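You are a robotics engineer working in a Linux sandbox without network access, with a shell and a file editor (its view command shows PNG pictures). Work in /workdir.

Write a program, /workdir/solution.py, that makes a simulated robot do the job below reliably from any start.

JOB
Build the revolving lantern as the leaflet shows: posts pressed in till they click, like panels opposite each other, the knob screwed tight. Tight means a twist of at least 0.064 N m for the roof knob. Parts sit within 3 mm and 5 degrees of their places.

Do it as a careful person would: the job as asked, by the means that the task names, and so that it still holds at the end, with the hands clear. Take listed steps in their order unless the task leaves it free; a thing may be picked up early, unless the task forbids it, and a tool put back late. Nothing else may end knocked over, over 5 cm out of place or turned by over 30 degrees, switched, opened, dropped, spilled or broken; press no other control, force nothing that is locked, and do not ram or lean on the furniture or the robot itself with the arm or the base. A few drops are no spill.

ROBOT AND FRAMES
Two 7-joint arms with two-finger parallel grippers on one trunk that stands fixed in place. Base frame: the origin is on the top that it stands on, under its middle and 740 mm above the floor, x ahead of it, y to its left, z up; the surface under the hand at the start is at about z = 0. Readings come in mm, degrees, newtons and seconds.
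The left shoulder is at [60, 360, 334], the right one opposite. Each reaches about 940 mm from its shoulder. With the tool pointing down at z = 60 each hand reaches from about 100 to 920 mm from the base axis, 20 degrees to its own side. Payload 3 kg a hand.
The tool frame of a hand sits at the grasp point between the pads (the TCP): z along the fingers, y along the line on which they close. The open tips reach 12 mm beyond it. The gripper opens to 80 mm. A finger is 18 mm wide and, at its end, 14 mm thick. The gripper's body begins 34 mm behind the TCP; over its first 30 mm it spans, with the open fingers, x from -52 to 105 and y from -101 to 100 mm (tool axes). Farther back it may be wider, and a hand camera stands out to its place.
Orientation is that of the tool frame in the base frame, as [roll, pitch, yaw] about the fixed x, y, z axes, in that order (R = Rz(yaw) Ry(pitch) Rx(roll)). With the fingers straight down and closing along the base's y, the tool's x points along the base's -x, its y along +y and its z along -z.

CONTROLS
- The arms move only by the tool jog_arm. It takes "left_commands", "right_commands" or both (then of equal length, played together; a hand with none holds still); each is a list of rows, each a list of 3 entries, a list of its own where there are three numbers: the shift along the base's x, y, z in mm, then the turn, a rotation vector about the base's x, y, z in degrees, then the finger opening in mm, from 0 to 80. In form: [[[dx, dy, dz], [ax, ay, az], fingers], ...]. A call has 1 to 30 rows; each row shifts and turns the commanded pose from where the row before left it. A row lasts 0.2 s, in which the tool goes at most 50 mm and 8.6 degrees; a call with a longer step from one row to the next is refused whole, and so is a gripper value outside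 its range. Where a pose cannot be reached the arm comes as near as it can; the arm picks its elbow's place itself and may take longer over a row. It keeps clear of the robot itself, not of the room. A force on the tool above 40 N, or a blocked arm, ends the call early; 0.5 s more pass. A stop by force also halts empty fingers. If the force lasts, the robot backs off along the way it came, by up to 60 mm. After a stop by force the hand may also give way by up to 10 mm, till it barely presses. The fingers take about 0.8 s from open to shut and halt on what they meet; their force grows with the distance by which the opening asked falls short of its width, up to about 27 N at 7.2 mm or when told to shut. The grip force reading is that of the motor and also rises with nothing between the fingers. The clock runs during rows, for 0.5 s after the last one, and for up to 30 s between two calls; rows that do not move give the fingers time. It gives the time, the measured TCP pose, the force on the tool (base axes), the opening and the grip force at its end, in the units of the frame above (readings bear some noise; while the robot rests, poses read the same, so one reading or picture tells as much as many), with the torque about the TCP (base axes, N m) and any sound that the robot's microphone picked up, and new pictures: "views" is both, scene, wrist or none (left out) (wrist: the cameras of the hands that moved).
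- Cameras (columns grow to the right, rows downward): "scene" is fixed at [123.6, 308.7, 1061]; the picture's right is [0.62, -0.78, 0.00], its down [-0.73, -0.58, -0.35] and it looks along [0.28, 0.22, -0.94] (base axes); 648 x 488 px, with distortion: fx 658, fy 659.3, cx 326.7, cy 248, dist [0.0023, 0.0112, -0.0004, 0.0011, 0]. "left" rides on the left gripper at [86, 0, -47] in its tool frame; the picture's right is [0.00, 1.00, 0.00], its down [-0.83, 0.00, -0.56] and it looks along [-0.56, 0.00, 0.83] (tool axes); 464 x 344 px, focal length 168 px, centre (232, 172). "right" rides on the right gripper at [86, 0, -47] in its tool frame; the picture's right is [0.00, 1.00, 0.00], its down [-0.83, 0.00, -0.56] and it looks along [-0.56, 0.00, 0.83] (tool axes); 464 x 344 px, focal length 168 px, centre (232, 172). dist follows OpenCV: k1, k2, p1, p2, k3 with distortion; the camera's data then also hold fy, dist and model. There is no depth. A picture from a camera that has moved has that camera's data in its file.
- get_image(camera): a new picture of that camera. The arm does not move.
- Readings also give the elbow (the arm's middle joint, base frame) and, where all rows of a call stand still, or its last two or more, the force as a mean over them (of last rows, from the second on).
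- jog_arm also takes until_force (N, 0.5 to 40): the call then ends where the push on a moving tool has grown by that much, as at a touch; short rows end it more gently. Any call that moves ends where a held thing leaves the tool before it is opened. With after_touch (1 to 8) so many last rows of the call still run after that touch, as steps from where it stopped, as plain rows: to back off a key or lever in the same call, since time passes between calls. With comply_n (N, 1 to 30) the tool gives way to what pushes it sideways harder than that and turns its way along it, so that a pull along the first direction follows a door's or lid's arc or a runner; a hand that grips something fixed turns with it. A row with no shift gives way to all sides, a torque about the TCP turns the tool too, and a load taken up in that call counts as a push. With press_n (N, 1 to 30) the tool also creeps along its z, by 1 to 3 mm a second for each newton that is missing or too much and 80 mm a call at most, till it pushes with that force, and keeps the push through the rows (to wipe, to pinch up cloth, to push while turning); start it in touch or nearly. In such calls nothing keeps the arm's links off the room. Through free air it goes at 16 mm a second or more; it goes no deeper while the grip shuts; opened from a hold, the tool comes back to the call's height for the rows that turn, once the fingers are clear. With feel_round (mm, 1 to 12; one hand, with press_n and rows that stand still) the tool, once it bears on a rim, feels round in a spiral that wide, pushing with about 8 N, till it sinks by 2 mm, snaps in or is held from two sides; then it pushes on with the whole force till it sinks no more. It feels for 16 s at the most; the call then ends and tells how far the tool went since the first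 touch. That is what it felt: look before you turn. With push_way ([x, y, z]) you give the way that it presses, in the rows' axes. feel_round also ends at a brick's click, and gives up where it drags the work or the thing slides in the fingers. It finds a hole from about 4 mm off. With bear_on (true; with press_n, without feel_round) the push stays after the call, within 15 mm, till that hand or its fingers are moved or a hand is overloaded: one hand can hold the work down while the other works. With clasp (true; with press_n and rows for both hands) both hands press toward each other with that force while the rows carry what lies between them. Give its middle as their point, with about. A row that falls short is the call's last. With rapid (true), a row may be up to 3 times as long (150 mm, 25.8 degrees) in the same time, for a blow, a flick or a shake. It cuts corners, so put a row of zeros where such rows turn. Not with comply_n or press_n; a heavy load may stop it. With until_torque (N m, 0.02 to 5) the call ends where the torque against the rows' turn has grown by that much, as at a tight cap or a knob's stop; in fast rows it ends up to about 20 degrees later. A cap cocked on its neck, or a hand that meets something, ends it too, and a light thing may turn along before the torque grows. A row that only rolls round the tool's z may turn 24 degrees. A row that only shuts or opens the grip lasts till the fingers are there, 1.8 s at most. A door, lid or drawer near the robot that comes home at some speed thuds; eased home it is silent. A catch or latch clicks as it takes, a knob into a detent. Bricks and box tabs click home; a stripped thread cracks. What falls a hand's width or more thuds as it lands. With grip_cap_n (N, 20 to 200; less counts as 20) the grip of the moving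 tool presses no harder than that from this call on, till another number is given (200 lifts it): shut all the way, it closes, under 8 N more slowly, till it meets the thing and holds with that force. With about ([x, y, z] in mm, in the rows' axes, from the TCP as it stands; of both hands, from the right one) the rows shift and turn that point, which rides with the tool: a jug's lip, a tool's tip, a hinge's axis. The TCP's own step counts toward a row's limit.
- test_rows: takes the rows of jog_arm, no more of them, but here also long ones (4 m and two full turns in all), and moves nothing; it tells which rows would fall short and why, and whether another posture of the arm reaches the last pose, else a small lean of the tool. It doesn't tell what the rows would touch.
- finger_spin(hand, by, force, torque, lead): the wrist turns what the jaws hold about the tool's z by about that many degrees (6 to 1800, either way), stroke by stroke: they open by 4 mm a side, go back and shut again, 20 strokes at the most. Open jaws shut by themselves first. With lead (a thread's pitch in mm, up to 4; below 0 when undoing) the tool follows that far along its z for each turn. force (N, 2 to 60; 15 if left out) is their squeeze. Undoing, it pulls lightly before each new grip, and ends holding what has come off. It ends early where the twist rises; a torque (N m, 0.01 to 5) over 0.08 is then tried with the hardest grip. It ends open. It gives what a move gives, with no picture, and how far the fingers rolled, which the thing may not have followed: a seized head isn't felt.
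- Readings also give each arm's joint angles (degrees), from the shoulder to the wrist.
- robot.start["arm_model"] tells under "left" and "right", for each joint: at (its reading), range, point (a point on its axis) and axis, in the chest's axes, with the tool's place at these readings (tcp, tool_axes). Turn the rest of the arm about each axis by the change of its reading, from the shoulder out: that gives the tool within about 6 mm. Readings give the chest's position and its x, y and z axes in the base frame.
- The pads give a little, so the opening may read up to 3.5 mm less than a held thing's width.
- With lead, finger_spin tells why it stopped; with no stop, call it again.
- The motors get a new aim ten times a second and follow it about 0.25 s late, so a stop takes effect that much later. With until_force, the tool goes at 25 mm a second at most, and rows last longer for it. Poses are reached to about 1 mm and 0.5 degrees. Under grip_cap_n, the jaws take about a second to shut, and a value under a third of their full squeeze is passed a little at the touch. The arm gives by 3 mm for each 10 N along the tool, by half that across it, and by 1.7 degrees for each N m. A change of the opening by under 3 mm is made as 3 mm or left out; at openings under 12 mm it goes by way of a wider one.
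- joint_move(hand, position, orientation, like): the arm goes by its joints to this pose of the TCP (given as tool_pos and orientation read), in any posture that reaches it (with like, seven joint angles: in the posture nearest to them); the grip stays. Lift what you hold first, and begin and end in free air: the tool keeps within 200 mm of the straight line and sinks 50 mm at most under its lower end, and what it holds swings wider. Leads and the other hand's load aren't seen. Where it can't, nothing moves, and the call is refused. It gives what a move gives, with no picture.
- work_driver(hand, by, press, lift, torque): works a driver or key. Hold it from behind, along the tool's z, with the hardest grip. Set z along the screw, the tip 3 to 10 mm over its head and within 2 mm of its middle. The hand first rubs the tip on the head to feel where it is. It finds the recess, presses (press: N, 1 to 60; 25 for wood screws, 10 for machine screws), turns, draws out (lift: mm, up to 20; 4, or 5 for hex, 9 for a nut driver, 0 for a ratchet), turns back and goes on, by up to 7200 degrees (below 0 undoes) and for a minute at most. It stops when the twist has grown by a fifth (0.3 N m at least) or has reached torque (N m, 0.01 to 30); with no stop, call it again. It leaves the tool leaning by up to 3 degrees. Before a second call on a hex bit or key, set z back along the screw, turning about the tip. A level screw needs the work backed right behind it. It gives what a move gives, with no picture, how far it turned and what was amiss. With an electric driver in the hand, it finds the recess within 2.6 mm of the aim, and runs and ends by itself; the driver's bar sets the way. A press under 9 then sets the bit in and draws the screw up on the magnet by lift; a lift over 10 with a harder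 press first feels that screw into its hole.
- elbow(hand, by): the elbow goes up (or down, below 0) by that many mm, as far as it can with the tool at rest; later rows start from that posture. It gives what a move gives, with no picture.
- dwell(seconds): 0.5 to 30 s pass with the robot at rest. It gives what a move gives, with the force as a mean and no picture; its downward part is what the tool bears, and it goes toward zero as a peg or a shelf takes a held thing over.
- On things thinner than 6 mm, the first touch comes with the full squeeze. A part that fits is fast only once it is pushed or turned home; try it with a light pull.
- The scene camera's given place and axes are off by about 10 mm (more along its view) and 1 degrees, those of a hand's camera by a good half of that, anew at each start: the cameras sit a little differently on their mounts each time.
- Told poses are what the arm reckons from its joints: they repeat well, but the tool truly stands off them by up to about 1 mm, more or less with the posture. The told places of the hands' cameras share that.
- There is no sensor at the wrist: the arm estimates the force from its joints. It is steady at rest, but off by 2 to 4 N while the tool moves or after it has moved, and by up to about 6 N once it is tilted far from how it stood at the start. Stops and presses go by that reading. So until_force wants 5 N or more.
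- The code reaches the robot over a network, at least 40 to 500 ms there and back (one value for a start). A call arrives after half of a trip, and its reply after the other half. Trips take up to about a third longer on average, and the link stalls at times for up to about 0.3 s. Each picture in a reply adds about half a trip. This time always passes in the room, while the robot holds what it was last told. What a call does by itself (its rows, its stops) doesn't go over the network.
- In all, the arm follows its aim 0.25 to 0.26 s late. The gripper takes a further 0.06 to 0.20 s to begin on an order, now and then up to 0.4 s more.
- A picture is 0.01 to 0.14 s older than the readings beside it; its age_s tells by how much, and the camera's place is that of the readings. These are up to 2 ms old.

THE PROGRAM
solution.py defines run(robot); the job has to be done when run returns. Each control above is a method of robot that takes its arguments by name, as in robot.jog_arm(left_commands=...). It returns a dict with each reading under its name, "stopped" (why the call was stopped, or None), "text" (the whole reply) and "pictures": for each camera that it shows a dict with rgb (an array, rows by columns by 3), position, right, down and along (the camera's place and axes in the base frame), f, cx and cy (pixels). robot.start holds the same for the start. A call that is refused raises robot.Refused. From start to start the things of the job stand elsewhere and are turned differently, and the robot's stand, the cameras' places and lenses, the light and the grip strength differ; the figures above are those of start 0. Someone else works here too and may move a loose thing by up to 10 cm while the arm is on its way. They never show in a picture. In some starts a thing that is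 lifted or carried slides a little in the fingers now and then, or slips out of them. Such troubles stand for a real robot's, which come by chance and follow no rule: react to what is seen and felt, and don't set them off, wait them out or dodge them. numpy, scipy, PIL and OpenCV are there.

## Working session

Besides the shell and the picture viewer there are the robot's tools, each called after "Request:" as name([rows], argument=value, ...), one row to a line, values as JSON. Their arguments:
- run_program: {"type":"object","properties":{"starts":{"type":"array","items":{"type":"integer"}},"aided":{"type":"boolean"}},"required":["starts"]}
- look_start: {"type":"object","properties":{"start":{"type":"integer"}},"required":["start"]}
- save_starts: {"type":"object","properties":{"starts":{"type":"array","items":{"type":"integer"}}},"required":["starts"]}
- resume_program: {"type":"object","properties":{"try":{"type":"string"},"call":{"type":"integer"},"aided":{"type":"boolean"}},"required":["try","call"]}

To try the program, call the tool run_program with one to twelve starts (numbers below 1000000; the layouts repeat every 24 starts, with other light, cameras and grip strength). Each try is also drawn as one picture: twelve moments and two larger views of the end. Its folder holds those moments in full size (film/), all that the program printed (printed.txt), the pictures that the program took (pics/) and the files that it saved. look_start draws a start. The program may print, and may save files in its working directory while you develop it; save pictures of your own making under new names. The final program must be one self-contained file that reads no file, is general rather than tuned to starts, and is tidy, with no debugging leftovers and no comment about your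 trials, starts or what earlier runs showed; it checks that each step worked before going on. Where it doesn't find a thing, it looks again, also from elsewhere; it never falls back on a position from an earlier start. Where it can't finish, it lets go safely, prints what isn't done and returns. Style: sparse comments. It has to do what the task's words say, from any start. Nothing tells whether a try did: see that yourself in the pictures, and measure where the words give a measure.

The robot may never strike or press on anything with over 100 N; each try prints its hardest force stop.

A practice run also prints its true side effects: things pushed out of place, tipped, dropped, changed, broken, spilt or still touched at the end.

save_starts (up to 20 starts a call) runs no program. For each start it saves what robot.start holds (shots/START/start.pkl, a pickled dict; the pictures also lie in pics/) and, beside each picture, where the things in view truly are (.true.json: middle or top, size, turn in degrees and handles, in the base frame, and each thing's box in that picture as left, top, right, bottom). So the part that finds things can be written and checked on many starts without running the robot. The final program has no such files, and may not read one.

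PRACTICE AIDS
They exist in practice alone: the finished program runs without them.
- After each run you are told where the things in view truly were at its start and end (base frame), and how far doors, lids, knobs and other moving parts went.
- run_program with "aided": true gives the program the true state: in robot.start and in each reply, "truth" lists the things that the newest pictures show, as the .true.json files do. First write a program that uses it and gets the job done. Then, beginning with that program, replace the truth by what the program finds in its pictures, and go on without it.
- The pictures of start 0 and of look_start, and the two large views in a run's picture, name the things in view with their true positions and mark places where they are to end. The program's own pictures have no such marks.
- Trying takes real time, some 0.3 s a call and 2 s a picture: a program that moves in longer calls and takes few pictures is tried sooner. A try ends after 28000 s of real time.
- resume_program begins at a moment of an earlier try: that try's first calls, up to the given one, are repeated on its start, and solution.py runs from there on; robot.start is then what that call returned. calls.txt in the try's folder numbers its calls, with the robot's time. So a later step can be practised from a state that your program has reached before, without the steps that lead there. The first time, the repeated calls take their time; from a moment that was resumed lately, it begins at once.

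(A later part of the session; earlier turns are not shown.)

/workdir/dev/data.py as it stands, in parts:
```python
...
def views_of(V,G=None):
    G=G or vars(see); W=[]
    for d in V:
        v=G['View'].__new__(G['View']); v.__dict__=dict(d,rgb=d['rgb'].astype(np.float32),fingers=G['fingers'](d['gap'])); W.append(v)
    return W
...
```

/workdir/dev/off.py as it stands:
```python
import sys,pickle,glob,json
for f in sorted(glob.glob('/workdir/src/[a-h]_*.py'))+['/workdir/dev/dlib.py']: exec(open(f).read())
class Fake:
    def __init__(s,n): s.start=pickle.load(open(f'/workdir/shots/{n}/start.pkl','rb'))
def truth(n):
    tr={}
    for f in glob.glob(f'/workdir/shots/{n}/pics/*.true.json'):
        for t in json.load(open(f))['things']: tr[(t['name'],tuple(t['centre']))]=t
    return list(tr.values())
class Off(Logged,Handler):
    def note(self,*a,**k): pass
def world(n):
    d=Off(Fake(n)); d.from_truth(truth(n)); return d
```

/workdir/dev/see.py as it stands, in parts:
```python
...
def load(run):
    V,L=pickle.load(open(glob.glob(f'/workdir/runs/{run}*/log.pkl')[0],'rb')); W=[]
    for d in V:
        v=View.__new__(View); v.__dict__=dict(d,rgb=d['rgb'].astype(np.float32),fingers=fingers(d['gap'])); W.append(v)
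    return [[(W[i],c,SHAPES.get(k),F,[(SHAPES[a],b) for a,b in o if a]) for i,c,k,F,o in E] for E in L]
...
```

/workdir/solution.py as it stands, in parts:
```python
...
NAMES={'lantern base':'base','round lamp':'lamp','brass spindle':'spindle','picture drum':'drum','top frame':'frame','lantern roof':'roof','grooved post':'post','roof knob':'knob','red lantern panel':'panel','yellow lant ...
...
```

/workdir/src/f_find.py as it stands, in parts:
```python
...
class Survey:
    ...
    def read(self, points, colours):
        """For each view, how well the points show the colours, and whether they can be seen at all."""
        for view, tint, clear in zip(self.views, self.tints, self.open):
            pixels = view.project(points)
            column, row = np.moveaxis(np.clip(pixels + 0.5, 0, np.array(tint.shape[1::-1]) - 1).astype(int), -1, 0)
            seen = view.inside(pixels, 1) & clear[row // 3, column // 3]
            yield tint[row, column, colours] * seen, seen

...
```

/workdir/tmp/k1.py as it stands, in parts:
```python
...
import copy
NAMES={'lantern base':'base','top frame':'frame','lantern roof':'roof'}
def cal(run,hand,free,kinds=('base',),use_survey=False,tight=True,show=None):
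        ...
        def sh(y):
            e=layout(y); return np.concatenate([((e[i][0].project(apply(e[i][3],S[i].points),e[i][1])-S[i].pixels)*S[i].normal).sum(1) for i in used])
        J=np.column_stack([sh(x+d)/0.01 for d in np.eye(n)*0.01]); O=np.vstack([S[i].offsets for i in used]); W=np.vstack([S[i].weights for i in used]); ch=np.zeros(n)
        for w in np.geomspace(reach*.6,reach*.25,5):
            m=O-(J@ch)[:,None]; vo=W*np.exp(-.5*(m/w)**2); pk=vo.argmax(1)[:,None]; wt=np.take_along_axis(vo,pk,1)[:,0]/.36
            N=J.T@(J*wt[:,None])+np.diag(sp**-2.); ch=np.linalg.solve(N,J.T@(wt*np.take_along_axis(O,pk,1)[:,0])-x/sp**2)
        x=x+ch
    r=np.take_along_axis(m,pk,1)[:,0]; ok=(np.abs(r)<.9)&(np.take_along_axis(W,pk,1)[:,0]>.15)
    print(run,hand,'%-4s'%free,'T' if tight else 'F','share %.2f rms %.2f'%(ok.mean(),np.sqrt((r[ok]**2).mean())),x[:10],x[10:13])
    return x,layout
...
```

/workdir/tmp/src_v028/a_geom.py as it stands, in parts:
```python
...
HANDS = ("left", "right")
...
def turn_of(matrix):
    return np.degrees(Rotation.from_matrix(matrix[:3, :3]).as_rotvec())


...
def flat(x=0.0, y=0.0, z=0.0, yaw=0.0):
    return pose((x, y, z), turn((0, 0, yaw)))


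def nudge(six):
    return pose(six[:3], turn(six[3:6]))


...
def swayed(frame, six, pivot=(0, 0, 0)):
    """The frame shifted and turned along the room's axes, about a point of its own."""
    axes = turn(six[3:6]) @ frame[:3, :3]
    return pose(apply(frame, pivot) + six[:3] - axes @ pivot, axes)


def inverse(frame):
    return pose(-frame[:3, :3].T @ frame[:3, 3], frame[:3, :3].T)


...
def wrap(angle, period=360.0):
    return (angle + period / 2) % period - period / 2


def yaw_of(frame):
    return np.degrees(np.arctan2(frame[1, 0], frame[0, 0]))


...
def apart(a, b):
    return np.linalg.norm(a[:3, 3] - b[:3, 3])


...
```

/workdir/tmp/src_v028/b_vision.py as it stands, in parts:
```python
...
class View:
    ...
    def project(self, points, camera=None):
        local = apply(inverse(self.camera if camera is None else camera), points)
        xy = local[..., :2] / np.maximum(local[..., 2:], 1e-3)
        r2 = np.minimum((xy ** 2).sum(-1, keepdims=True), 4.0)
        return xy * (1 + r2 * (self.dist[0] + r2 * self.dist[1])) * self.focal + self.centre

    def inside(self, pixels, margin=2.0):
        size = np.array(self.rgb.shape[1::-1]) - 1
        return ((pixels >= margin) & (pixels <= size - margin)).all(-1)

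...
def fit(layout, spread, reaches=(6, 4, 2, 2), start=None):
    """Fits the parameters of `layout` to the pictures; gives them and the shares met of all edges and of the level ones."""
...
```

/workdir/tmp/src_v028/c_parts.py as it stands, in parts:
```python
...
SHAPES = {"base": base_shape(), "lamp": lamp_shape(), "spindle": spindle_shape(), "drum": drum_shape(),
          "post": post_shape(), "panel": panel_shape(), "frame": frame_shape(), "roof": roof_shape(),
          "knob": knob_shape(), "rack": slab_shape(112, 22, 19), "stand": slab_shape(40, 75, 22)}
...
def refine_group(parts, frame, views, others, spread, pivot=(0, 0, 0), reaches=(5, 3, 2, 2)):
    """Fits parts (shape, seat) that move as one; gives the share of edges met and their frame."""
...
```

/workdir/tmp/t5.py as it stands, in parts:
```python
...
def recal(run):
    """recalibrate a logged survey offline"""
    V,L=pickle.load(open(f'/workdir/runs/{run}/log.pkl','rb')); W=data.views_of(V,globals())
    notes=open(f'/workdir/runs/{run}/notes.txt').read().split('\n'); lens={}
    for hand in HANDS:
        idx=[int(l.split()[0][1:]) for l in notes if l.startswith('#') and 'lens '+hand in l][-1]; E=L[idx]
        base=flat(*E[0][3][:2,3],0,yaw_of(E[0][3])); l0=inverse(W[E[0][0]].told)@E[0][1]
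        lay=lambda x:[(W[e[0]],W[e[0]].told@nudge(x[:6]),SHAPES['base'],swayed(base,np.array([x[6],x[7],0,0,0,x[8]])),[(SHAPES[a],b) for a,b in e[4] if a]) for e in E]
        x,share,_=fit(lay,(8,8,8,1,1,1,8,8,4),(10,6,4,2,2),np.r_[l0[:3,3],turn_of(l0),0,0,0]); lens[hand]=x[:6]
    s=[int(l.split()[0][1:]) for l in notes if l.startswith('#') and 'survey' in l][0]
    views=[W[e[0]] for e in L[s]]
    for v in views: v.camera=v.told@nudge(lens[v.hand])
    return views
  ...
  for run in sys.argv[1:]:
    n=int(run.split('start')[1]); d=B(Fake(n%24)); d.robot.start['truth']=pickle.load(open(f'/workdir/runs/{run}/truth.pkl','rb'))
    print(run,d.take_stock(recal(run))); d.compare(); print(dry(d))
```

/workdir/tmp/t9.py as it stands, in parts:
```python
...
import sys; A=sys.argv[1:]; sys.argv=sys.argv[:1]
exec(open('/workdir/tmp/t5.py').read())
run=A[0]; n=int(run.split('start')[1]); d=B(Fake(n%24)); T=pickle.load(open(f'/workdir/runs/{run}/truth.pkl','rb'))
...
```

View /workdir/tmp/a.png

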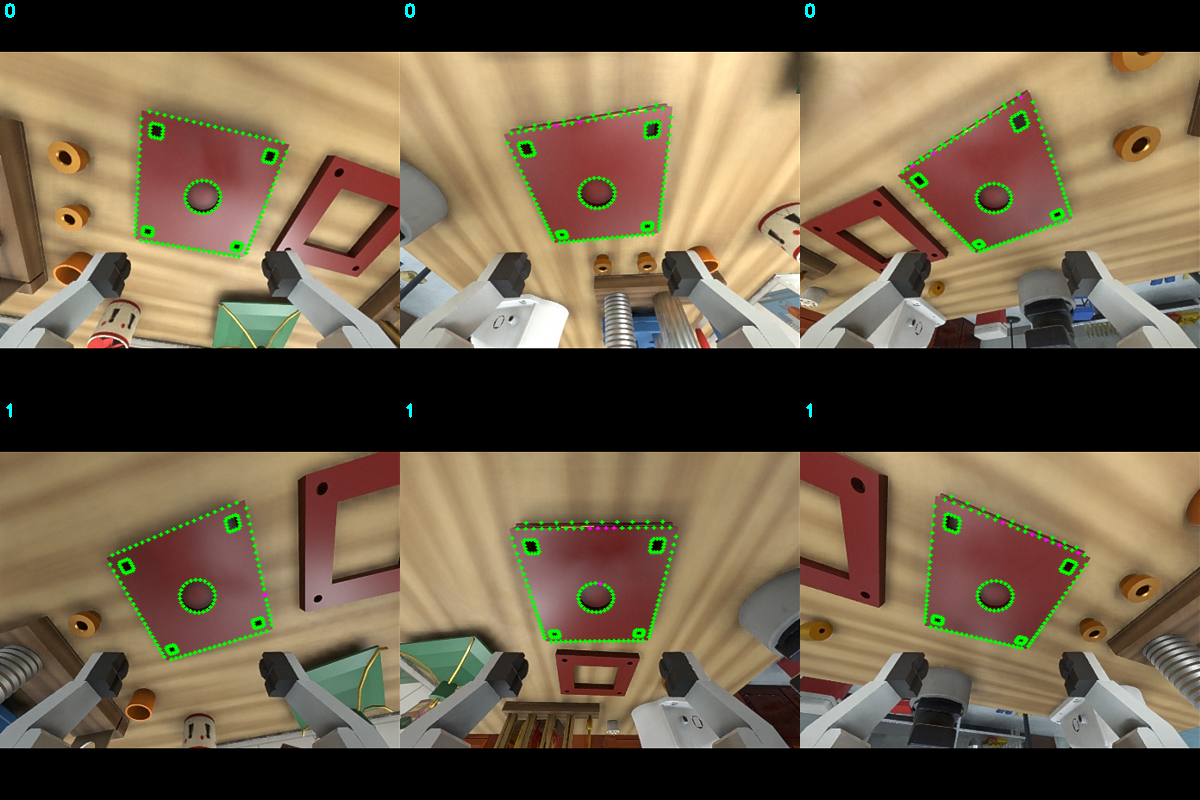

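```bash
cd /workdir && cat dev/data.py | head -40; cat > tmp/t10.py <<'EOF'
import sys; A=sys.argv[1:]; sys.argv=sys.argv[:1]
exec(open('/workdir/tmp/t5.py').read())
def joint(run):
    V,L=pickle.load(open(f'/workdir/runs/{run}/log.pkl','rb')); W=data.views_of(V,globals())
    notes=open(f'/workdir/runs/{run}/notes.txt').read().split('\n'); lens={}; close=[]
    for hand in HANDS:
        idx=[int(l.split()[0][1:]) for l in notes if l.startswith('#') and 'lens '+hand in l][-1]; E=L[idx]
        base=flat(*E[0][3][:2,3],0,yaw_of(E[0][3])); l0=inverse(W[E[0][0]].told)@E[0][1]; lens[hand]=np.r_[l0[:3,3],turn_of(l0)]
        close+=[W[e[0]] for e in E]; others=[(SHAPES[a],b) for a,b in E[0][4] if a]
    s=[int(l.split()[0][1:]) for l in notes if l.startswith('#') and 'survey' in l][0]
    far=[W[e[0]] for e in L[s]]
    def lay(x): return [(v,v.told@nudge(x[6*HANDS.index(v.hand):][:6]),SHAPES['base'],swayed(base,np.array([x[12],x[13],0,0,0,x[14]])),others) for v in close+far]
    x,share,_=fit(lay,(8,8,8,1,1,1)*2+(8,8,4),(10,7,5,3,2,2),np.r_[lens['left'],lens['right'],0,0,0])
    tr=[t for t in pickle.load(open(f'/workdir/runs/{run}/truth.pkl','rb'))]
    b=[t for t in tr if t['name']=='lantern base']
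    def errs(lens):
        out=[]
        for v in far: v.camera=v.told@nudge(lens[v.hand])
        for t in tr:
            k=NAMES.get(t['name'])
            if k in('frame','roof','lamp','drum'):
                F=flat(*t['centre'][:2],0,t['yaw']); vs=[v for v in far if v.inside(v.project(F[:3,3]),15)]
                for v in vs:
                    sh,G=refine_group([(SHAPES[k],np.eye(4))],F,[v],[],(8,8,.01,.01,.01,3),reaches=(8,5,3,2,2))
                    if sh>0.6: out.append(apart(F,G))
        return 'n%d mean %.1f max %.1f'%(len(out),np.mean(out),np.max(out))
    F=lay(x)[0][3]
    print(run,'share %.2f'%share,'yaw err %.1f -> %.1f'%(wrap(yaw_of(base)-b[0]['yaw'],90),wrap(yaw_of(F)-b[0]['yaw'],90)) if b else '',errs(lens),'=>',errs({'left':x[:6],'right':x[6:12]}),x[:12].round(1),flush=True)
for r in A: joint(r)
EOF
python3 tmp/t10.py 032_start40 032_start46 028_start46 032_start44 032_start42 032_start37 032_start24 028_start31 028_start45 028_start36 026_start29 026_start34 026_start35
```

```text
import sys,os
sys.path.insert(0,'/workdir/dev')
from see import *
import see
def surveys():
    f='/workdir/tmp/surveys.pkl'
    D=pickle.load(open(f,'rb')) if os.path.exists(f) else {}
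    new=False
    for r in sorted(glob.glob('/workdir/runs/*/truth.pkl')):
        name=r.split('/')[-2]
        if name in D or not os.path.exists(r.replace('truth','log')): continue
        X=pickle.load(open(r.replace('truth','log'),'rb'))
        if len(X)!=2: D[name]=None; continue
        V,L=X
        E=[e for e in L[:6] if len(e)>=5 and e[0][2]=='base' and not e[0][4]]
        D[name]=([V[e[0]] for e in E[0]],pickle.load(open(r,'rb'))) if E else None; new=True
    if new: pickle.dump(D,open(f,'wb'))
    return {k:v for k,v in D.items() if v}
def views_of(V,G=None):
    G=G or vars(see); W=[]
    for d in V:
        v=G['View'].__new__(G['View']); v.__dict__=dict(d,rgb=d['rgb'].astype(np.float32),fingers=G['fingers'](d['gap'])); W.append(v)
    return W
if __name__=='__main__':
    for k,(V,T) in surveys().items():
        o=[]
        for v in views_of(V):
            P=lift(GRID[(GRID[...,0]>120)&(GRID[...,0]<500)&(GRID[...,1]>-200)&(GRID[...,1]<480)],0); px=v.project(P); px=px[v.inside(px)&(px[:,1]<220)]
            o.append(str(np.median(v.sample(px[None,:30000])[0],0).astype(int)) if len(px)>500 else '-')
        print(k,len(T),*o)
032_start40 share 0.57 yaw err -0.8 -> 0.4 n15 mean 5.9 max 11.0 => n15 mean 1.6 max 4.2 [ 1.8  5.2 11.4  1.   0.1  0.6  4.1  3.4 11.5  0.2  0.  -0.1]
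032_start46 share 0.96 yaw err 0.3 -> 0.4 n13 mean 2.3 max 5.7 => n13 mean 0.6 max 1.7 [ 1.8  0.5  0.7  0.5  0.   0.3 -3.8  6.4  1.2 -0.3  0.2 -0.5]
028_start46 share 0.96 yaw err 0.4 -> 0.5 n13 mean 1.4 max 3.6 => n13 mean 0.7 max 2.3 [ 1.9  0.6  0.7  0.5  0.   0.2 -3.9  6.3  1.  -0.3  0.2 -0.5]
032_start44 share 0.98 yaw err 1.0 -> 0.2 n16 mean 2.2 max 6.0 => n16 mean 1.2 max 8.4 [-1.6  4.5 -5.9  0.1  0.2 -0.4  3.8 -1.2  7.  -0.2  0.1  0.4]
032_start42 share 0.96 yaw err 0.1 -> 0.0 n14 mean 1.1 max 2.3 => n14 mean 0.7 max 1.8 [-3.9  5.2  0.2 -0.2  0.2 -0.3  4.3  2.1  5.4  0.2  0.5  0.2]
032_start37 share 0.96 yaw err -0.4 -> -0.4 n13 mean 1.0 max 3.0 => n13 mean 0.8 max 2.9 [ 3.3 -1.6 14.1  0.4 -0.7  0.   2.9  1.1 -3.2 -0.3 -0.1 -0.3]
032_start24 share 0.94 yaw err 0.1 -> 0.4 n13 mean 1.3 max 3.5 => n13 mean 0.7 max 1.8 [-0.9  1.1  9.6 -0.1  0.2  0.4 -3.4  3.2 -2.4  0.   0.7 -0.2]
028_start31 share 0.96 yaw err 0.2 -> -0.0 n15 mean 1.0 max 2.3 => n15 mean 1.0 max 2.4 [-2.   0.7 -6.5 -0.2  0.2  0.4  0.1  2.1  7.1 -0.1  0.   0.4]
028_start45 share 0.95 yaw err -0.4 -> -0.5 n16 mean 1.9 max 4.1 => n16 mean 0.8 max 2.0 [ -2.6   3.5   1.4   0.1   0.1  -0.1   5.2 -10.4   1.5  -0.4  -0.1  -0.1]
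028_start36 share 0.98 yaw err 0.5 -> 0.4 n16 mean 1.0 max 2.7 => n16 mean 0.6 max 1.2 [ 1.6  3.9 -0.3 -0.5 -0.1  0.4 -1.5  6.6  3.8 -0.3 -0.4 -0.1]
026_start29 share 0.96 yaw err -0.2 -> -0.0 n16 mean 1.7 max 5.2 => n17 mean 1.1 max 2.9 [-2.2 -1.3  3.7 -0.5  0.2 -0.  -1.5  0.3  2.   0.6 -0.5 -0.1]
026_start34 share 0.94 yaw err -0.2 -> 0.3 n14 mean 1.4 max 2.8 => n14 mean 0.6 max 2.0 [  0.8   3.9 -12.4   0.1   0.   -0.1   2.5   0.    8.2  -0.3   0.1   0.2]
026_start35 share 0.95 yaw err -0.3 -> -0.3 n15 mean 1.3 max 3.6 => n15 mean 0.9 max 3.4 [ 0.  -2.3 -6.6  0.   0.2  0.5 -0.5  1.   1.  -0.2  0.4  0.1]
```

```bash
cd /workdir && python3 dev/see.py 032_start46 5,5r,15,15r,17,19,21,21r 4 400
```

```text
(no output)
```

View /workdir/tmp/a.png

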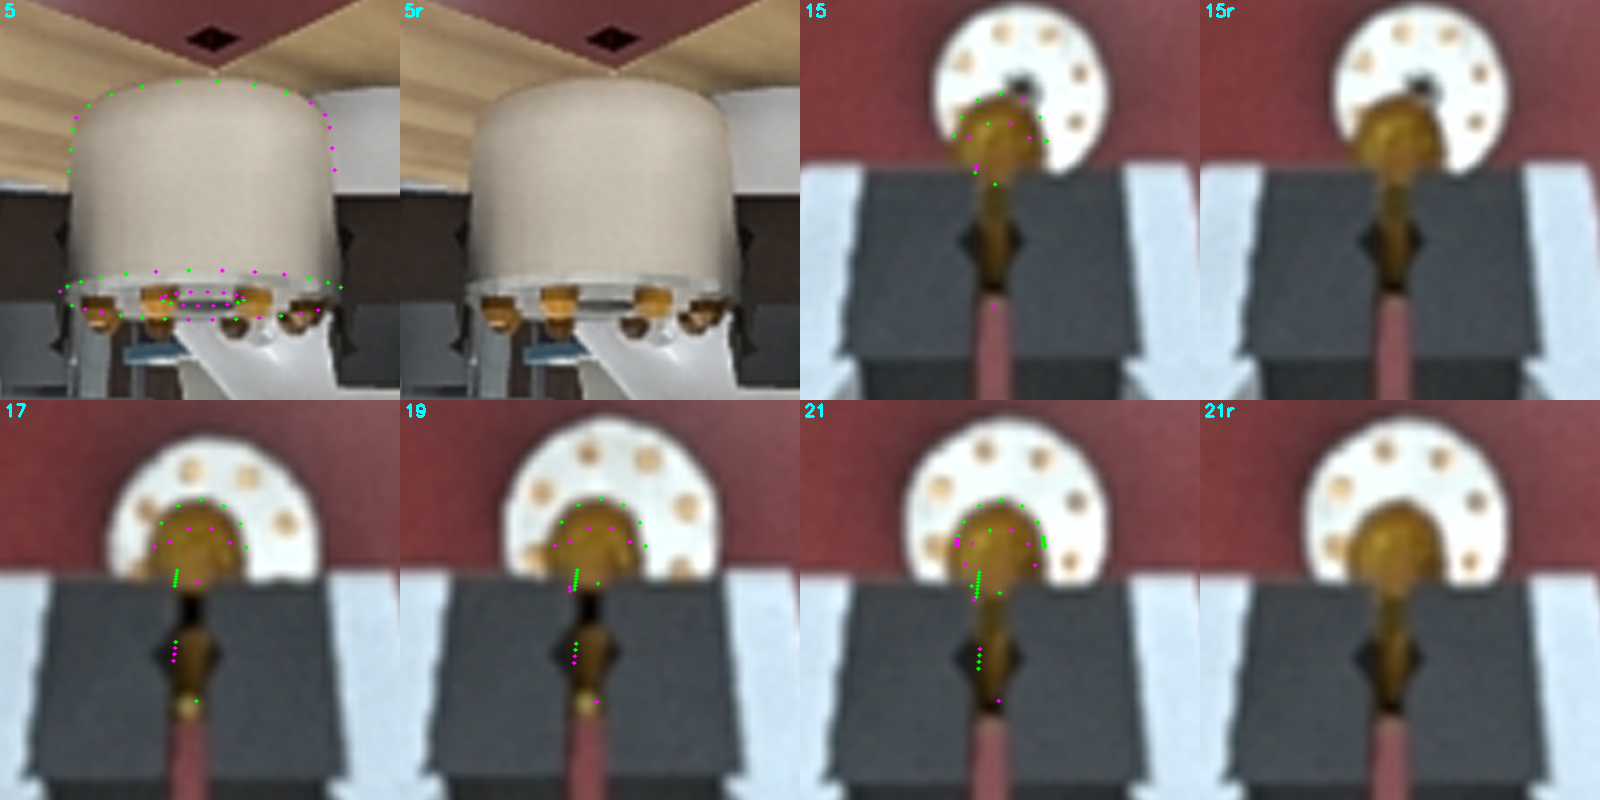

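```bash
cd /workdir && wc -l src/*.py && cat src/a_geom.py src/b_vision.py src/c_parts.py
```

```text
    88 src/a_geom.py
   207 src/b_vision.py
   221 src/c_parts.py
   210 src/d_arm.py
    97 src/e_space.py
   232 src/f_find.py
   404 src/g_handle.py
   168 src/g_look.py
   119 src/g_right.py
   285 src/h_build.py
    14 src/i_run.py
  2045 total
"""Builds the revolving lantern with two arms, guided by the hand cameras and by touch."""
import functools
import itertools

import cv2
import numpy as np
from scipy.spatial.transform import Rotation

UP = np.array([0.0, 0.0, 1.0])
HANDS = ("left", "right")


# ---------------------------------------------------------------- geometry

def turn(vector):
    return Rotation.from_rotvec(np.radians(np.asarray(vector, float))).as_matrix()


def turn_of(matrix):
    return np.degrees(Rotation.from_matrix(matrix[:3, :3]).as_rotvec())


def pose(position=(0, 0, 0), rotation=None):
    result = np.eye(4)
    result[:3, 3] = position
    if rotation is not None:
        result[:3, :3] = rotation
    return result


def flat(x=0.0, y=0.0, z=0.0, yaw=0.0):
    return pose((x, y, z), turn((0, 0, yaw)))


def nudge(six):
    return pose(six[:3], turn(six[3:6]))


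def moved(frame, shift):
    return pose(frame[:3, 3] + shift, frame[:3, :3])


def swayed(frame, six, pivot=(0, 0, 0)):
    """The frame shifted and turned along the room's axes, about a point of its own."""
    axes = turn(six[3:6]) @ frame[:3, :3]
    return pose(apply(frame, pivot) + six[:3] - axes @ pivot, axes)


def inverse(frame):
    return pose(-frame[:3, :3].T @ frame[:3, 3], frame[:3, :3].T)


def apply(frame, points):
    return np.asarray(points, float) @ frame[:3, :3].T + frame[:3, 3]


def unit(vectors):
    vectors = np.asarray(vectors, float)
    return vectors / np.maximum(np.linalg.norm(vectors, axis=-1, keepdims=True), 1e-9)


def wrap(angle, period=360.0):
    return (angle + period / 2) % period - period / 2


def yaw_of(frame):
    return np.degrees(np.arctan2(frame[1, 0], frame[0, 0]))


def lean_of(frame):
    return np.degrees(np.arccos(np.clip(frame[2, 2], -1, 1)))


def downward(yaw, tilt=0.0):
    """Tool axes with the hand camera facing `yaw` and the fingers tipped that way by `tilt`."""
    return turn((0, 0, yaw)) @ turn((0, -tilt, 0)) @ np.diag([-1.0, 1.0, -1.0])


def apart(a, b):
    return np.linalg.norm(a[:3, 3] - b[:3, 3])


def stride(a, b, step, swing):
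    """The shift and the turn of the equal steps from one pose to another, and their number."""
    shift, twist = (b - a)[:3, 3], turn_of(b[:3, :3] @ a[:3, :3].T)
    count = int(max(1, np.ceil(np.linalg.norm(shift) / step), np.ceil(np.linalg.norm(twist) / swing)))
    return shift / count, twist / count, count


# ---------------------------------------------------------------- pictures and edge fitting

# How the log colour changes across an edge, towards its marked side.
ANY, DARK, LIGHT, RED, GREEN, BRASS, WHITE = range(7)
CONTRASTS = np.array([(0, 0, 0), (-0.33, -0.33, -0.33), (0.33, 0.33, 0.33), (1, -1, 0),
                      (-1, 1, 0), (0.5, 0.5, -1), (-1, 0, 1)])


class View:
    def __init__(self, picture, hand, tool, gap):
        self.rgb = np.asarray(picture["rgb"], np.float32)
        axes = np.column_stack([picture["right"], picture["down"], picture["along"]])
        self.told = pose(picture["position"], Rotation.from_matrix(axes).as_matrix())
        self.camera = self.told
        self.focal = np.array([picture["f"], picture.get("fy", picture["f"])], float)
        self.centre = np.array([picture["cx"], picture["cy"]], float) - 0.5
        self.dist = np.asarray(picture.get("dist", np.zeros(5)), float)
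        self.hand, self.tool, self.gap, self.fingers = hand, tool, gap, fingers(gap)

    def project(self, points, camera=None):
        local = apply(inverse(self.camera if camera is None else camera), points)
        xy = local[..., :2] / np.maximum(local[..., 2:], 1e-3)
        r2 = np.minimum((xy ** 2).sum(-1, keepdims=True), 4.0)
        return xy * (1 + r2 * (self.dist[0] + r2 * self.dist[1])) * self.focal + self.centre

    def inside(self, pixels, margin=2.0):
        size = np.array(self.rgb.shape[1::-1]) - 1
        return ((pixels >= margin) & (pixels <= size - margin)).all(-1)

    def sample(self, pixels, image=None):
        grid = np.clip(pixels, -10, 2000).astype(np.float32)
        image = self.rgb if image is None else image
        return cv2.remap(image, grid, None, cv2.INTER_LINEAR, borderMode=cv2.BORDER_REPLICATE)


class Shape:
    """A rigid part: sampled edges, turned surfaces and the convex solids that hide things."""

    def __init__(self):
        self.edges = np.zeros((0, 10))
        self.cones = []
        self.solids = []

    def add(self, points, along, side, kind):
        rows = [np.broadcast_to(part, points.shape) for part in (points, along, side)]
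        self.edges = np.vstack([self.edges, np.column_stack(rows + [np.full(len(points), kind)])])

    def line(self, a, b, side=(0, 0, 0), kind=ANY, count=12):
        a, b = np.asarray(a, float), np.asarray(b, float)
        self.add(a + np.linspace(0.14, 0.86, count)[:, None] * (b - a) if count < 6 else
                 a + np.linspace(0.05, 0.95, count)[:, None] * (b - a), unit(b - a), side, kind)

    def square(self, half, z, kind=ANY, count=16, at=(0, 0), inward=True):
        for k in range(4):
            frame = flat(*at, z, 90 * k)
            a, b = apply(frame, [(half, -half, 0), (half, half, 0)])
            self.line(a, b, frame[:3, 0] * (-1 if inward else 1), kind, count)

    def ring(self, radius, z, kind=ANY, count=24, at=(0, 0), side=None):
        angle = np.arange(count) * 2 * np.pi / count
        out = np.column_stack([np.cos(angle), np.sin(angle), 0 * angle])
        self.add(out * radius + (*at, z), np.cross(UP, out), -out if side is None else side, kind)

    def block(self, low, high, frame=np.eye(4)):
        normals = np.vstack([frame[:3, :3].T, -frame[:3, :3].T])
        self.solids.append((normals, np.concatenate([high, np.negative(low)]) + normals @ frame[:3, 3]))

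    def cone(self, r0, z0, r1, z1, kind=ANY, count=6, at=(0, 0), sides=12):
        angle = np.arange(sides) * 2 * np.pi / sides
        slope = (r1 - r0) / (z1 - z0)
        normals = np.column_stack([np.cos(angle), np.sin(angle), np.full(sides, -slope)])
        shrink = np.cos(np.pi / sides) if sides > 4 else 1.0
        offsets = (r0 - slope * z0) - (1 - shrink) * max(r0, r1) + normals[:, :2] @ at
        scale = np.hypot(1, slope)
        self.solids.append((np.vstack([normals / scale, UP, -UP]), np.append(offsets / scale, [z1, -z0])))
        if count:
            self.cones.append((r0, z0, r1, z1, kind, count, np.array([*at, 0.0])))

    def outline(self, eye):
        """All edges as seen from `eye`, the outlines of the turned surfaces included."""
        rows = [self.edges]
        for r0, z0, r1, z1, kind, count, at in self.cones:
            d = eye - at
            cosine = (r0 + (r1 - r0) * (d[2] - z0) / (z1 - z0)) / max(np.hypot(d[0], d[1]), 1e-6)
            for sign in (-1, 1):
                angle = np.arctan2(d[1], d[0]) + sign * np.arccos(np.clip(cosine, -1, 1))
                out = np.array([np.cos(angle), np.sin(angle), 0.0])
                a, b = at + out * r0 + UP * z0, at + out * r1 + UP * z1
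                block = np.zeros((count, 10))
                block[:, :3] = a + np.linspace(0.15, 0.85, count)[:, None] * (b - a)
                block[:, 3:6] = unit(b - a) if abs(cosine) < 0.95 else 0.0
                block[:, 6:9], block[:, 9] = -out, kind
                rows.append(block)
        return np.vstack(rows)

    def hides(self, frame, eye, points, grow=-0.3):
        back = inverse(frame)
        eye, points = apply(back, eye), apply(back, points)
        hidden = np.zeros(len(points), bool)
        for normals, offsets in self.solids:
            room = offsets + grow - normals @ eye
            rate = (points - eye) @ normals.T
            cross = room / np.where(np.abs(rate) < 1e-9, 1e-9, rate)
            enter = np.where(rate < 0, cross, 0).max(1)
            leave = np.where(rate >= 0, cross, 1).min(1)
            hidden |= np.maximum(enter, 0) < np.minimum(leave, 1)
        return hidden


def fingers(gap):
    shape = Shape()
    for side in (-1, 1):
        for inner, outer, z0, z1 in ((1, 14, -6, 9.5), (8, 22, -16, -6), (10, 27, -70, -16)):
            ys = sorted([side * (gap / 2 + inner), side * (gap / 2 + outer)])
            shape.block((-9, ys[0], z0), (9, ys[1], z1))
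    shape.block((-30, -105, -90), (30, 105, -36))
    return shape


class Sight:
    """The edges of one part that one picture should show."""

    def __init__(self, view, camera, shape, frame, others=()):
        self.view = view
        eye = camera[:3, 3]
        edges = shape.outline(apply(inverse(frame), eye))
        points = apply(frame, edges[:, :3])
        pixels = view.project(points, camera)
        along = view.project(apply(frame, edges[:, :3] + 0.1 * edges[:, 3:6]), camera) - pixels
        side = view.project(apply(frame, edges[:, :3] + 0.1 * edges[:, 6:9]), camera) - pixels
        depth = (points - eye) @ camera[:3, 2]
        keep = view.inside(pixels, 3) & (depth > 20)
        keep &= np.linalg.norm(along, axis=1) * depth > 0.015 * view.focal[0]
        keep &= ~shape.hides(frame, eye, points)
        for other, where in others:
            keep &= ~other.hides(where, eye, points - 2.0 * unit(points - eye), 0.7)
        if shape.solids:
            keep &= ~view.fingers.hides(view.tool, eye, points - 2.0 * unit(points - eye), 0.6)
        normal = unit(along[:, ::-1] * (1, -1))
        normal *= np.where((normal * side).sum(1) < 0, -1, 1)[:, None]
        self.keep, self.points, self.pixels = keep, edges[keep, :3], pixels[keep]
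        self.normal, self.kinds = normal[keep], edges[keep, 9].astype(int)

    def profile(self, reach):
        """Edge strength across each edge point, in half pixels out to `reach`."""
        steps = np.arange(-2 * reach - 4, 2 * reach + 5) * 0.5
        line = self.pixels[:, None] + steps[None, :, None] * self.normal[:, None]
        tangent = self.normal[:, None, ::-1] * (1, -1)
        colours = sum(self.view.sample(line + k * tangent) for k in (-0.8, 0, 0.8)) / 3
        slope = np.linalg.norm(colours[:, 5:-3] + colours[:, 6:-2] - colours[:, 3:-5] - colours[:, 2:-6], axis=2)
        change = np.log(colours[:, 7:-1] + 12) - np.log(colours[:, 1:-7] + 12)
        agree = np.einsum("nkc,nc->nk", change, CONTRASTS[self.kinds])
        gate = np.where(self.kinds[:, None] == ANY, 1.0, np.clip((agree - 0.01) / 0.07, 0, 1))
        gate = gate * self.view.inside(line[:, 4:-4], 1)
        return slope / 2, gate

    def measure(self, reach):
        """Up to three picture edges for each point: offsets along its normal, and weights."""
        slope, gate = self.profile(reach)
        left, mid, right = slope[:, :-2], slope[:, 1:-1], slope[:, 2:]
        near = cv2.dilate(slope.astype(np.float32), np.ones((1, 7), np.uint8))[:, 1:-1]
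        worth = np.where((mid >= left) & (mid > right) & (mid > 0.55 * near), mid * gate[:, 1:-1], 0)
        where = np.arange(mid.shape[1]) + 1 + 0.5 * (left - right) / np.minimum(left - 2 * mid + right, -1e-6)
        best = np.argsort(-worth, axis=1)[:, :3]
        worth = np.take_along_axis(worth, best, 1)
        self.offsets = np.take_along_axis(where, best, 1) * 0.5 - reach
        self.weights = np.clip((worth - 6) / 22, 0, 1) * (worth > 0.3 * worth[:, :1])


def fit(layout, spread, reaches=(6, 4, 2, 2), start=None):
    """Fits the parameters of `layout` to the pictures; gives them and the shares met of all edges and of the level ones."""
    spread = np.asarray(spread, float)
    x = np.zeros(len(spread)) if start is None else np.array(start, float)
    for reach in reaches:
        sights = [Sight(*entry) for entry in layout(x)]
        if sum(len(s.points) for s in sights) < 8:
            return x, 0.0, 0.0
        used = [i for i, s in enumerate(sights) if len(s.points)]
        for i in used:
            sights[i].measure(reach)

        def shifts(values):
            entries = layout(values)
            return np.concatenate([
                ((sights[i].view.project(apply(entries[i][3], sights[i].points), entries[i][1])
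                  - sights[i].pixels) * sights[i].normal).sum(1) for i in used])

        slopes = np.column_stack([shifts(x + step) / 0.01 for step in np.eye(len(x)) * 0.01])
        offsets = np.vstack([sights[i].offsets for i in used])
        weights = np.vstack([sights[i].weights for i in used])
        change = np.zeros(len(x))
        for width in np.geomspace(reach * 0.6, reach * 0.25, 5):
            miss = offsets - (slopes @ change)[:, None]
            votes = weights * np.exp(-0.5 * (miss / width) ** 2)
            pick = votes.argmax(1)[:, None]
            weight = np.take_along_axis(votes, pick, 1)[:, 0] / 0.6 ** 2
            normal = slopes.T @ (slopes * weight[:, None]) + np.diag(spread ** -2.0)
            target = np.take_along_axis(offsets, pick, 1)[:, 0]
            change = np.linalg.solve(normal, slopes.T @ (weight * target) - x / spread ** 2)
        x = x + change
    met = ((np.abs(miss) < 0.9) & (weights > 0.15)).any(1)
    level = np.concatenate([np.abs(sights[i].normal[:, 1]) > 0.6 for i in used])
    source = np.concatenate([np.full(len(sights[i].points), id(sights[i].view)) for i in used])
    shares = [met[source == key].mean() for key in set(source) if (source == key).mean() > 0.08]
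    return x, float(min(np.mean(shares), min(shares) + 0.1)), float(met[level].sum() / max(level.sum(), 4))


# ---------------------------------------------------------------- the kit (mm; each part's origin is its foot)

BASE_TOP, SOCKET = 22.0, 54.0
CORNERS = [(SOCKET, SOCKET), (-SOCKET, SOCKET), (-SOCKET, -SOCKET), (SOCKET, -SOCKET)]
RACK_PITCH, PANEL_PITCH = 45.0, 40.0
SLIM = ("post", "panel", "spindle")


def base_shape():
    shape = Shape()
    shape.square(68, 22, ANY, 20)
    shape.square(70, 0, RED, 10)
    shape.ring(18.6, 22, ANY, 24)
    for corner in CORNERS:
        shape.square(5.6, 22, DARK, 4, corner)
    shape.block((-68, -68, 0), (68, 68, 22))
    shape.block((-70, -70, 0), (70, 70, 4))
    return shape


def lamp_shape():
    shape = Shape()
    shape.cone(18, 0, 18, 21.6, WHITE, 6)
    shape.ring(17.9, 21.6, LIGHT, 32)
    shape.ring(18, 0, WHITE, 24)
    shape.ring(5.2, 21.6, DARK, 16)
    return shape


def spindle_shape():
    shape = Shape()
    for r0, z0, r1, z1, count in ((3, 1.5, 3, 21, 5), (6.8, 23, 6.8, 36, 5), (6.8, 36, 5, 41.1, 2), (2.9, 42, 2.9, 85, 14),
                                  (5.35, 85, 5.35, 88.3, 0), (2, 88.3, 2, 99.2, 4), (2, 99.2, 0.6, 104, 2)):
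        shape.cone(r0, z0, r1, z1, BRASS, count)
    shape.ring(5.35, 88.3, ANY, 12)
    shape.ring(5, 41.1, ANY, 10)
    shape.ring(6.8, 23.2, BRASS, 12)
    return shape


def drum_shape():
    shape = Shape()
    shape.cone(28, 0.2, 28, 49.8, ANY, 8)
    shape.cone(21, 50, 21, 55, count=0)
    shape.cone(6, 55, 6, 58, count=0)
    shape.ring(28, 49.8, LIGHT, 32)
    shape.ring(28, 0.2, ANY, 32, side=UP)
    shape.ring(26.2, 0.4, DARK, 24)
    shape.cone(28, 0.2, 28, 3, count=0, sides=36)
    shape.ring(6.05, 58, ANY, 16)
    shape.ring(2.1, 58, DARK, 8)
    return shape


def post_shape():
    shape = Shape()
    for k in range(4):
        x, y = flat(yaw=90 * k)[:3, :2].T
        for side in (-y, y):
            groove, corner = 9.05 * x + 2.05 * side, 9.05 * (x + side)
            mouth = 7.8 * x + 3.7 * side + 122.9 * UP
            shape.line(groove + 21 * UP, groove + 119.8 * UP, -side, DARK, 12)
            shape.line(groove + 13 * UP, corner + 13 * UP, count=3)
            shape.line(groove + 119.8 * UP, corner + 119.8 * UP, count=3)
            shape.line(mouth, 7.8 * (x + side) + 122.9 * UP, count=3)
            shape.line(groove + 119.8 * UP, mouth, count=2)
            shape.line(mouth, mouth - 3.4 * x, -side, DARK, 3)
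        shape.line(9.05 * (x + y) + 119.8 * UP, 7.8 * (x + y) + 122.9 * UP, count=2)
        shape.line(9.05 * (x + y) + 13 * UP, 9.05 * (x + y) + 119.8 * UP, count=12)
        shape.line(4.5 * (x - y), 4.5 * (x + y), count=4)
        shape.line(5.5 * (x + y) + 2 * UP, 5.5 * (x + y) + 13 * UP, count=3)
        shape.block((3.4, 3.4, 119.8), (8, 8, 122.9), flat(yaw=90 * k))
    shape.block((-9, -9, 13), (9, 9, 119.8))
    shape.block((-4.5, -4.5, 0), (4.5, 4.5, 13))
    shape.cone(4.15, 122.9, 4.15, 133.7, ANY, 4)
    shape.cone(4.15, 133.7, 2.25, 137, ANY, 2)
    shape.ring(2.25, 137, ANY, 10)
    return shape


def panel_shape():
    shape = Shape()
    for y in (-1.5, 1.5):
        corners = [(-49, y, 0), (49, y, 0), (49, y, 108), (-49, y, 108)]
        for a, b in zip(corners, corners[1:] + corners[:1]):
            shape.line(a, b, count=14)
    for x, z in itertools.product((-49, 49), (0, 108)):
        shape.line((x, -1.5, z), (x, 1.5, z), count=3)
    shape.block((-49, -1.5, 0), (49, 1.5, 108))
    return shape


def frame_shape():
    shape = Shape()
    for z, count in ((11, 20), (0, 10)):
        shape.square(68, z, ANY if z else RED, count)
        shape.square(40, z, ANY if z else RED, count * 2 // 3, inward=False)
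    for k, corner in enumerate(CORNERS):
        shape.ring(4.45, 11, ANY, 10, corner)
        shape.block((40, -68, 0), (68, 68, 11), flat(yaw=90 * k))
    return shape


def roof_shape():
    shape = Shape()
    shape.square(66, 17, ANY, 20)
    shape.square(66, 13, GREEN, 10)
    shape.block((-66, -66, 13), (66, 66, 17))
    shape.block((-39, -39, 0), (39, 39, 13))
    shape.cone(66, 17, 40, 24, count=0, sides=4)
    shape.cone(40, 24, 9, 43, count=0, sides=4)
    shape.cone(10.9, 44, 10.9, 61, ANY, 4)
    shape.ring(10.9, 61, ANY, 20)
    shape.cone(2.8, 61, 2.8, 71, BRASS, 3)
    shape.ring(2.1, 72, ANY, 8)
    return shape


def knob_shape():
    shape = Shape()
    for r0, z0, r1, z1, count in ((13, 0, 12.8, 17, 8), (12, 17.3, 5.5, 21, 2), (5.5, 21, 7.7, 27, 3),
                                  (7.7, 27, 4.7, 32, 3), (4.7, 32, 0.6, 36, 3)):
        shape.cone(r0, z0, r1, z1, BRASS, count)
    shape.ring(13, 0, ANY, 24)
    shape.ring(12.3, 17.3, ANY, 24)
    shape.ring(3.2, 0, DARK, 10)
    return shape


def slab_shape(x, y, height):
    shape = Shape()
    for z in (0, height):
        corners = [(-x, -y, z), (x, -y, z), (x, y, z), (-x, y, z)]
        for a, b in zip(corners, corners[1:] + corners[:1]):
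            shape.line(a, b, count=int(np.linalg.norm(np.subtract(a, b)) / 10) + 2)
    shape.block((-x, -y, 0), (x, y, height))
    return shape


SHAPES = {"base": base_shape(), "lamp": lamp_shape(), "spindle": spindle_shape(), "drum": drum_shape(),
          "post": post_shape(), "panel": panel_shape(), "frame": frame_shape(), "roof": roof_shape(),
          "knob": knob_shape(), "rack": slab_shape(112, 22, 19), "stand": slab_shape(40, 75, 22)}


# The share of its edges that a picture shows of a thing whose place is right.
FAIR = {"base": 0.7, "lamp": 0.7, "spindle": 0.7, "drum": 0.62, "post": 0.68, "panel": 0.68, "frame": 0.7,
        "roof": 0.62, "knob": 0.62}
MIDDLE = {"lamp": 11.0, "spindle": 52.0, "drum": 28.0, "post": 68.0, "knob": 12.0}


class Thing:
    """A part with its frame in the room; `slot` is its frame in its holder's, `seat` that in the base's once it is fitted."""

    def __init__(self, kind, frame=None, colour=None, holder=None, slot=None):
        self.kind, self.frame, self.colour, self.holder, self.slot = kind, frame, colour, holder, slot
        self.shape, self.grip, self.seat = SHAPES[kind], kind, None

    @property
    def place(self):
        return self.frame[:3, 3]

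    @property
    def fallen(self):
        return lean_of(self.frame) > 15

    def points(self, frame):
        return apply(frame, self.shape.outline(np.array([500.0, 0, 0]))[::3, :3])


def refine(kind, frame, views, others, shift, reaches):
    """Fits a thing that rests near `frame` to the views."""
    fallen = lean_of(frame) > 15
    slim = kind in SLIM and not fallen
    pivot = (0, 0, MIDDLE.get(kind, 0) * fallen)
    lean = 2.0 if slim or fallen else 0.05
    spread = (shift, shift, 0.6 if fallen else 0.25, lean, lean, 10.0 if fallen else max(shift, 1))

    def layout(x):
        return [(view, view.camera, SHAPES[kind], swayed(frame, x, pivot), others) for view in views]

    x, share, level = fit(layout, spread, reaches)
    if slim and shift > 1.5:
        along = unit((frame - views[-1].camera)[:2, 3])
        starts = [x + np.append(step * along, np.zeros(4)) for step in (-5, -2.5, 2.5, 5)]
        if kind == "panel":
            starts += [np.append(np.zeros(3), frame[:3, :3] @ (lean, 0, yaw)) for lean in (-5, 0, 5) for yaw in (-4, 0, 4)]
        tries = [fit(layout, spread, (3, 2, 2), start) for start in starts]
        x, share, _ = max([(x, share, level + 0.08)] + tries, key=lambda entry: entry[1] + entry[2])
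    return x, share, layout


def refine_group(parts, frame, views, others, spread, pivot=(0, 0, 0), reaches=(5, 3, 2, 2)):
    """Fits parts (shape, seat) that move as one; gives the share of edges met and their frame."""
    hiders = [others + [(shape, frame @ seat) for shape, seat in parts[:k] + parts[k + 1:]] for k in range(len(parts))]

    def layout(x):
        where = swayed(frame, x, pivot)
        return [(view, view.camera, shape, where @ seat, hider) for view in views for (shape, seat), hider in zip(parts, hiders)]

    x, share, _ = fit(layout, spread, reaches)
    return share, swayed(frame, x, pivot)


def panel_ends(view, held):
    """For a held panel, which is seen edge on: its lower near and upper far corner, and how well the picture
    supports each row as the place of either."""
    corners = np.array([(49, 0, 0), (49, 0, 108), (-49, 0, 108)]) * (np.sign(held[0, 0]), 1, 1)
    foot, knee, tail = view.project(apply(view.tool @ held, corners))
    steps, supports = np.arange(-32, 24, 0.5), []
    for end in (foot, tail):
        way = unit(end - knee)
        line = end + steps[:, None] * way + np.array([-4.5, -0.7, 0, 0.7, 4.5])[:, None, None] * way[::-1] * (1, -1)
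        colours = np.log(view.sample(line) + 12)
        change = colours - np.median(colours[2, :12], axis=0)
        unlike = np.linalg.norm(change - 0.6 * change.mean(2, keepdims=True), axis=2)
        middle, beside = unlike[1:4].min(0), unlike[[0, 4]].mean(0)
        support = 0.5 * np.cumsum(np.clip((0.62 * beside - middle) / (0.2 * beside + 0.02), -1, 1))
        order = np.argsort(line[2, :, 1])
        supports.append((line[2, order, 1], support[order]))
    return corners[[0, 2]], supports
```

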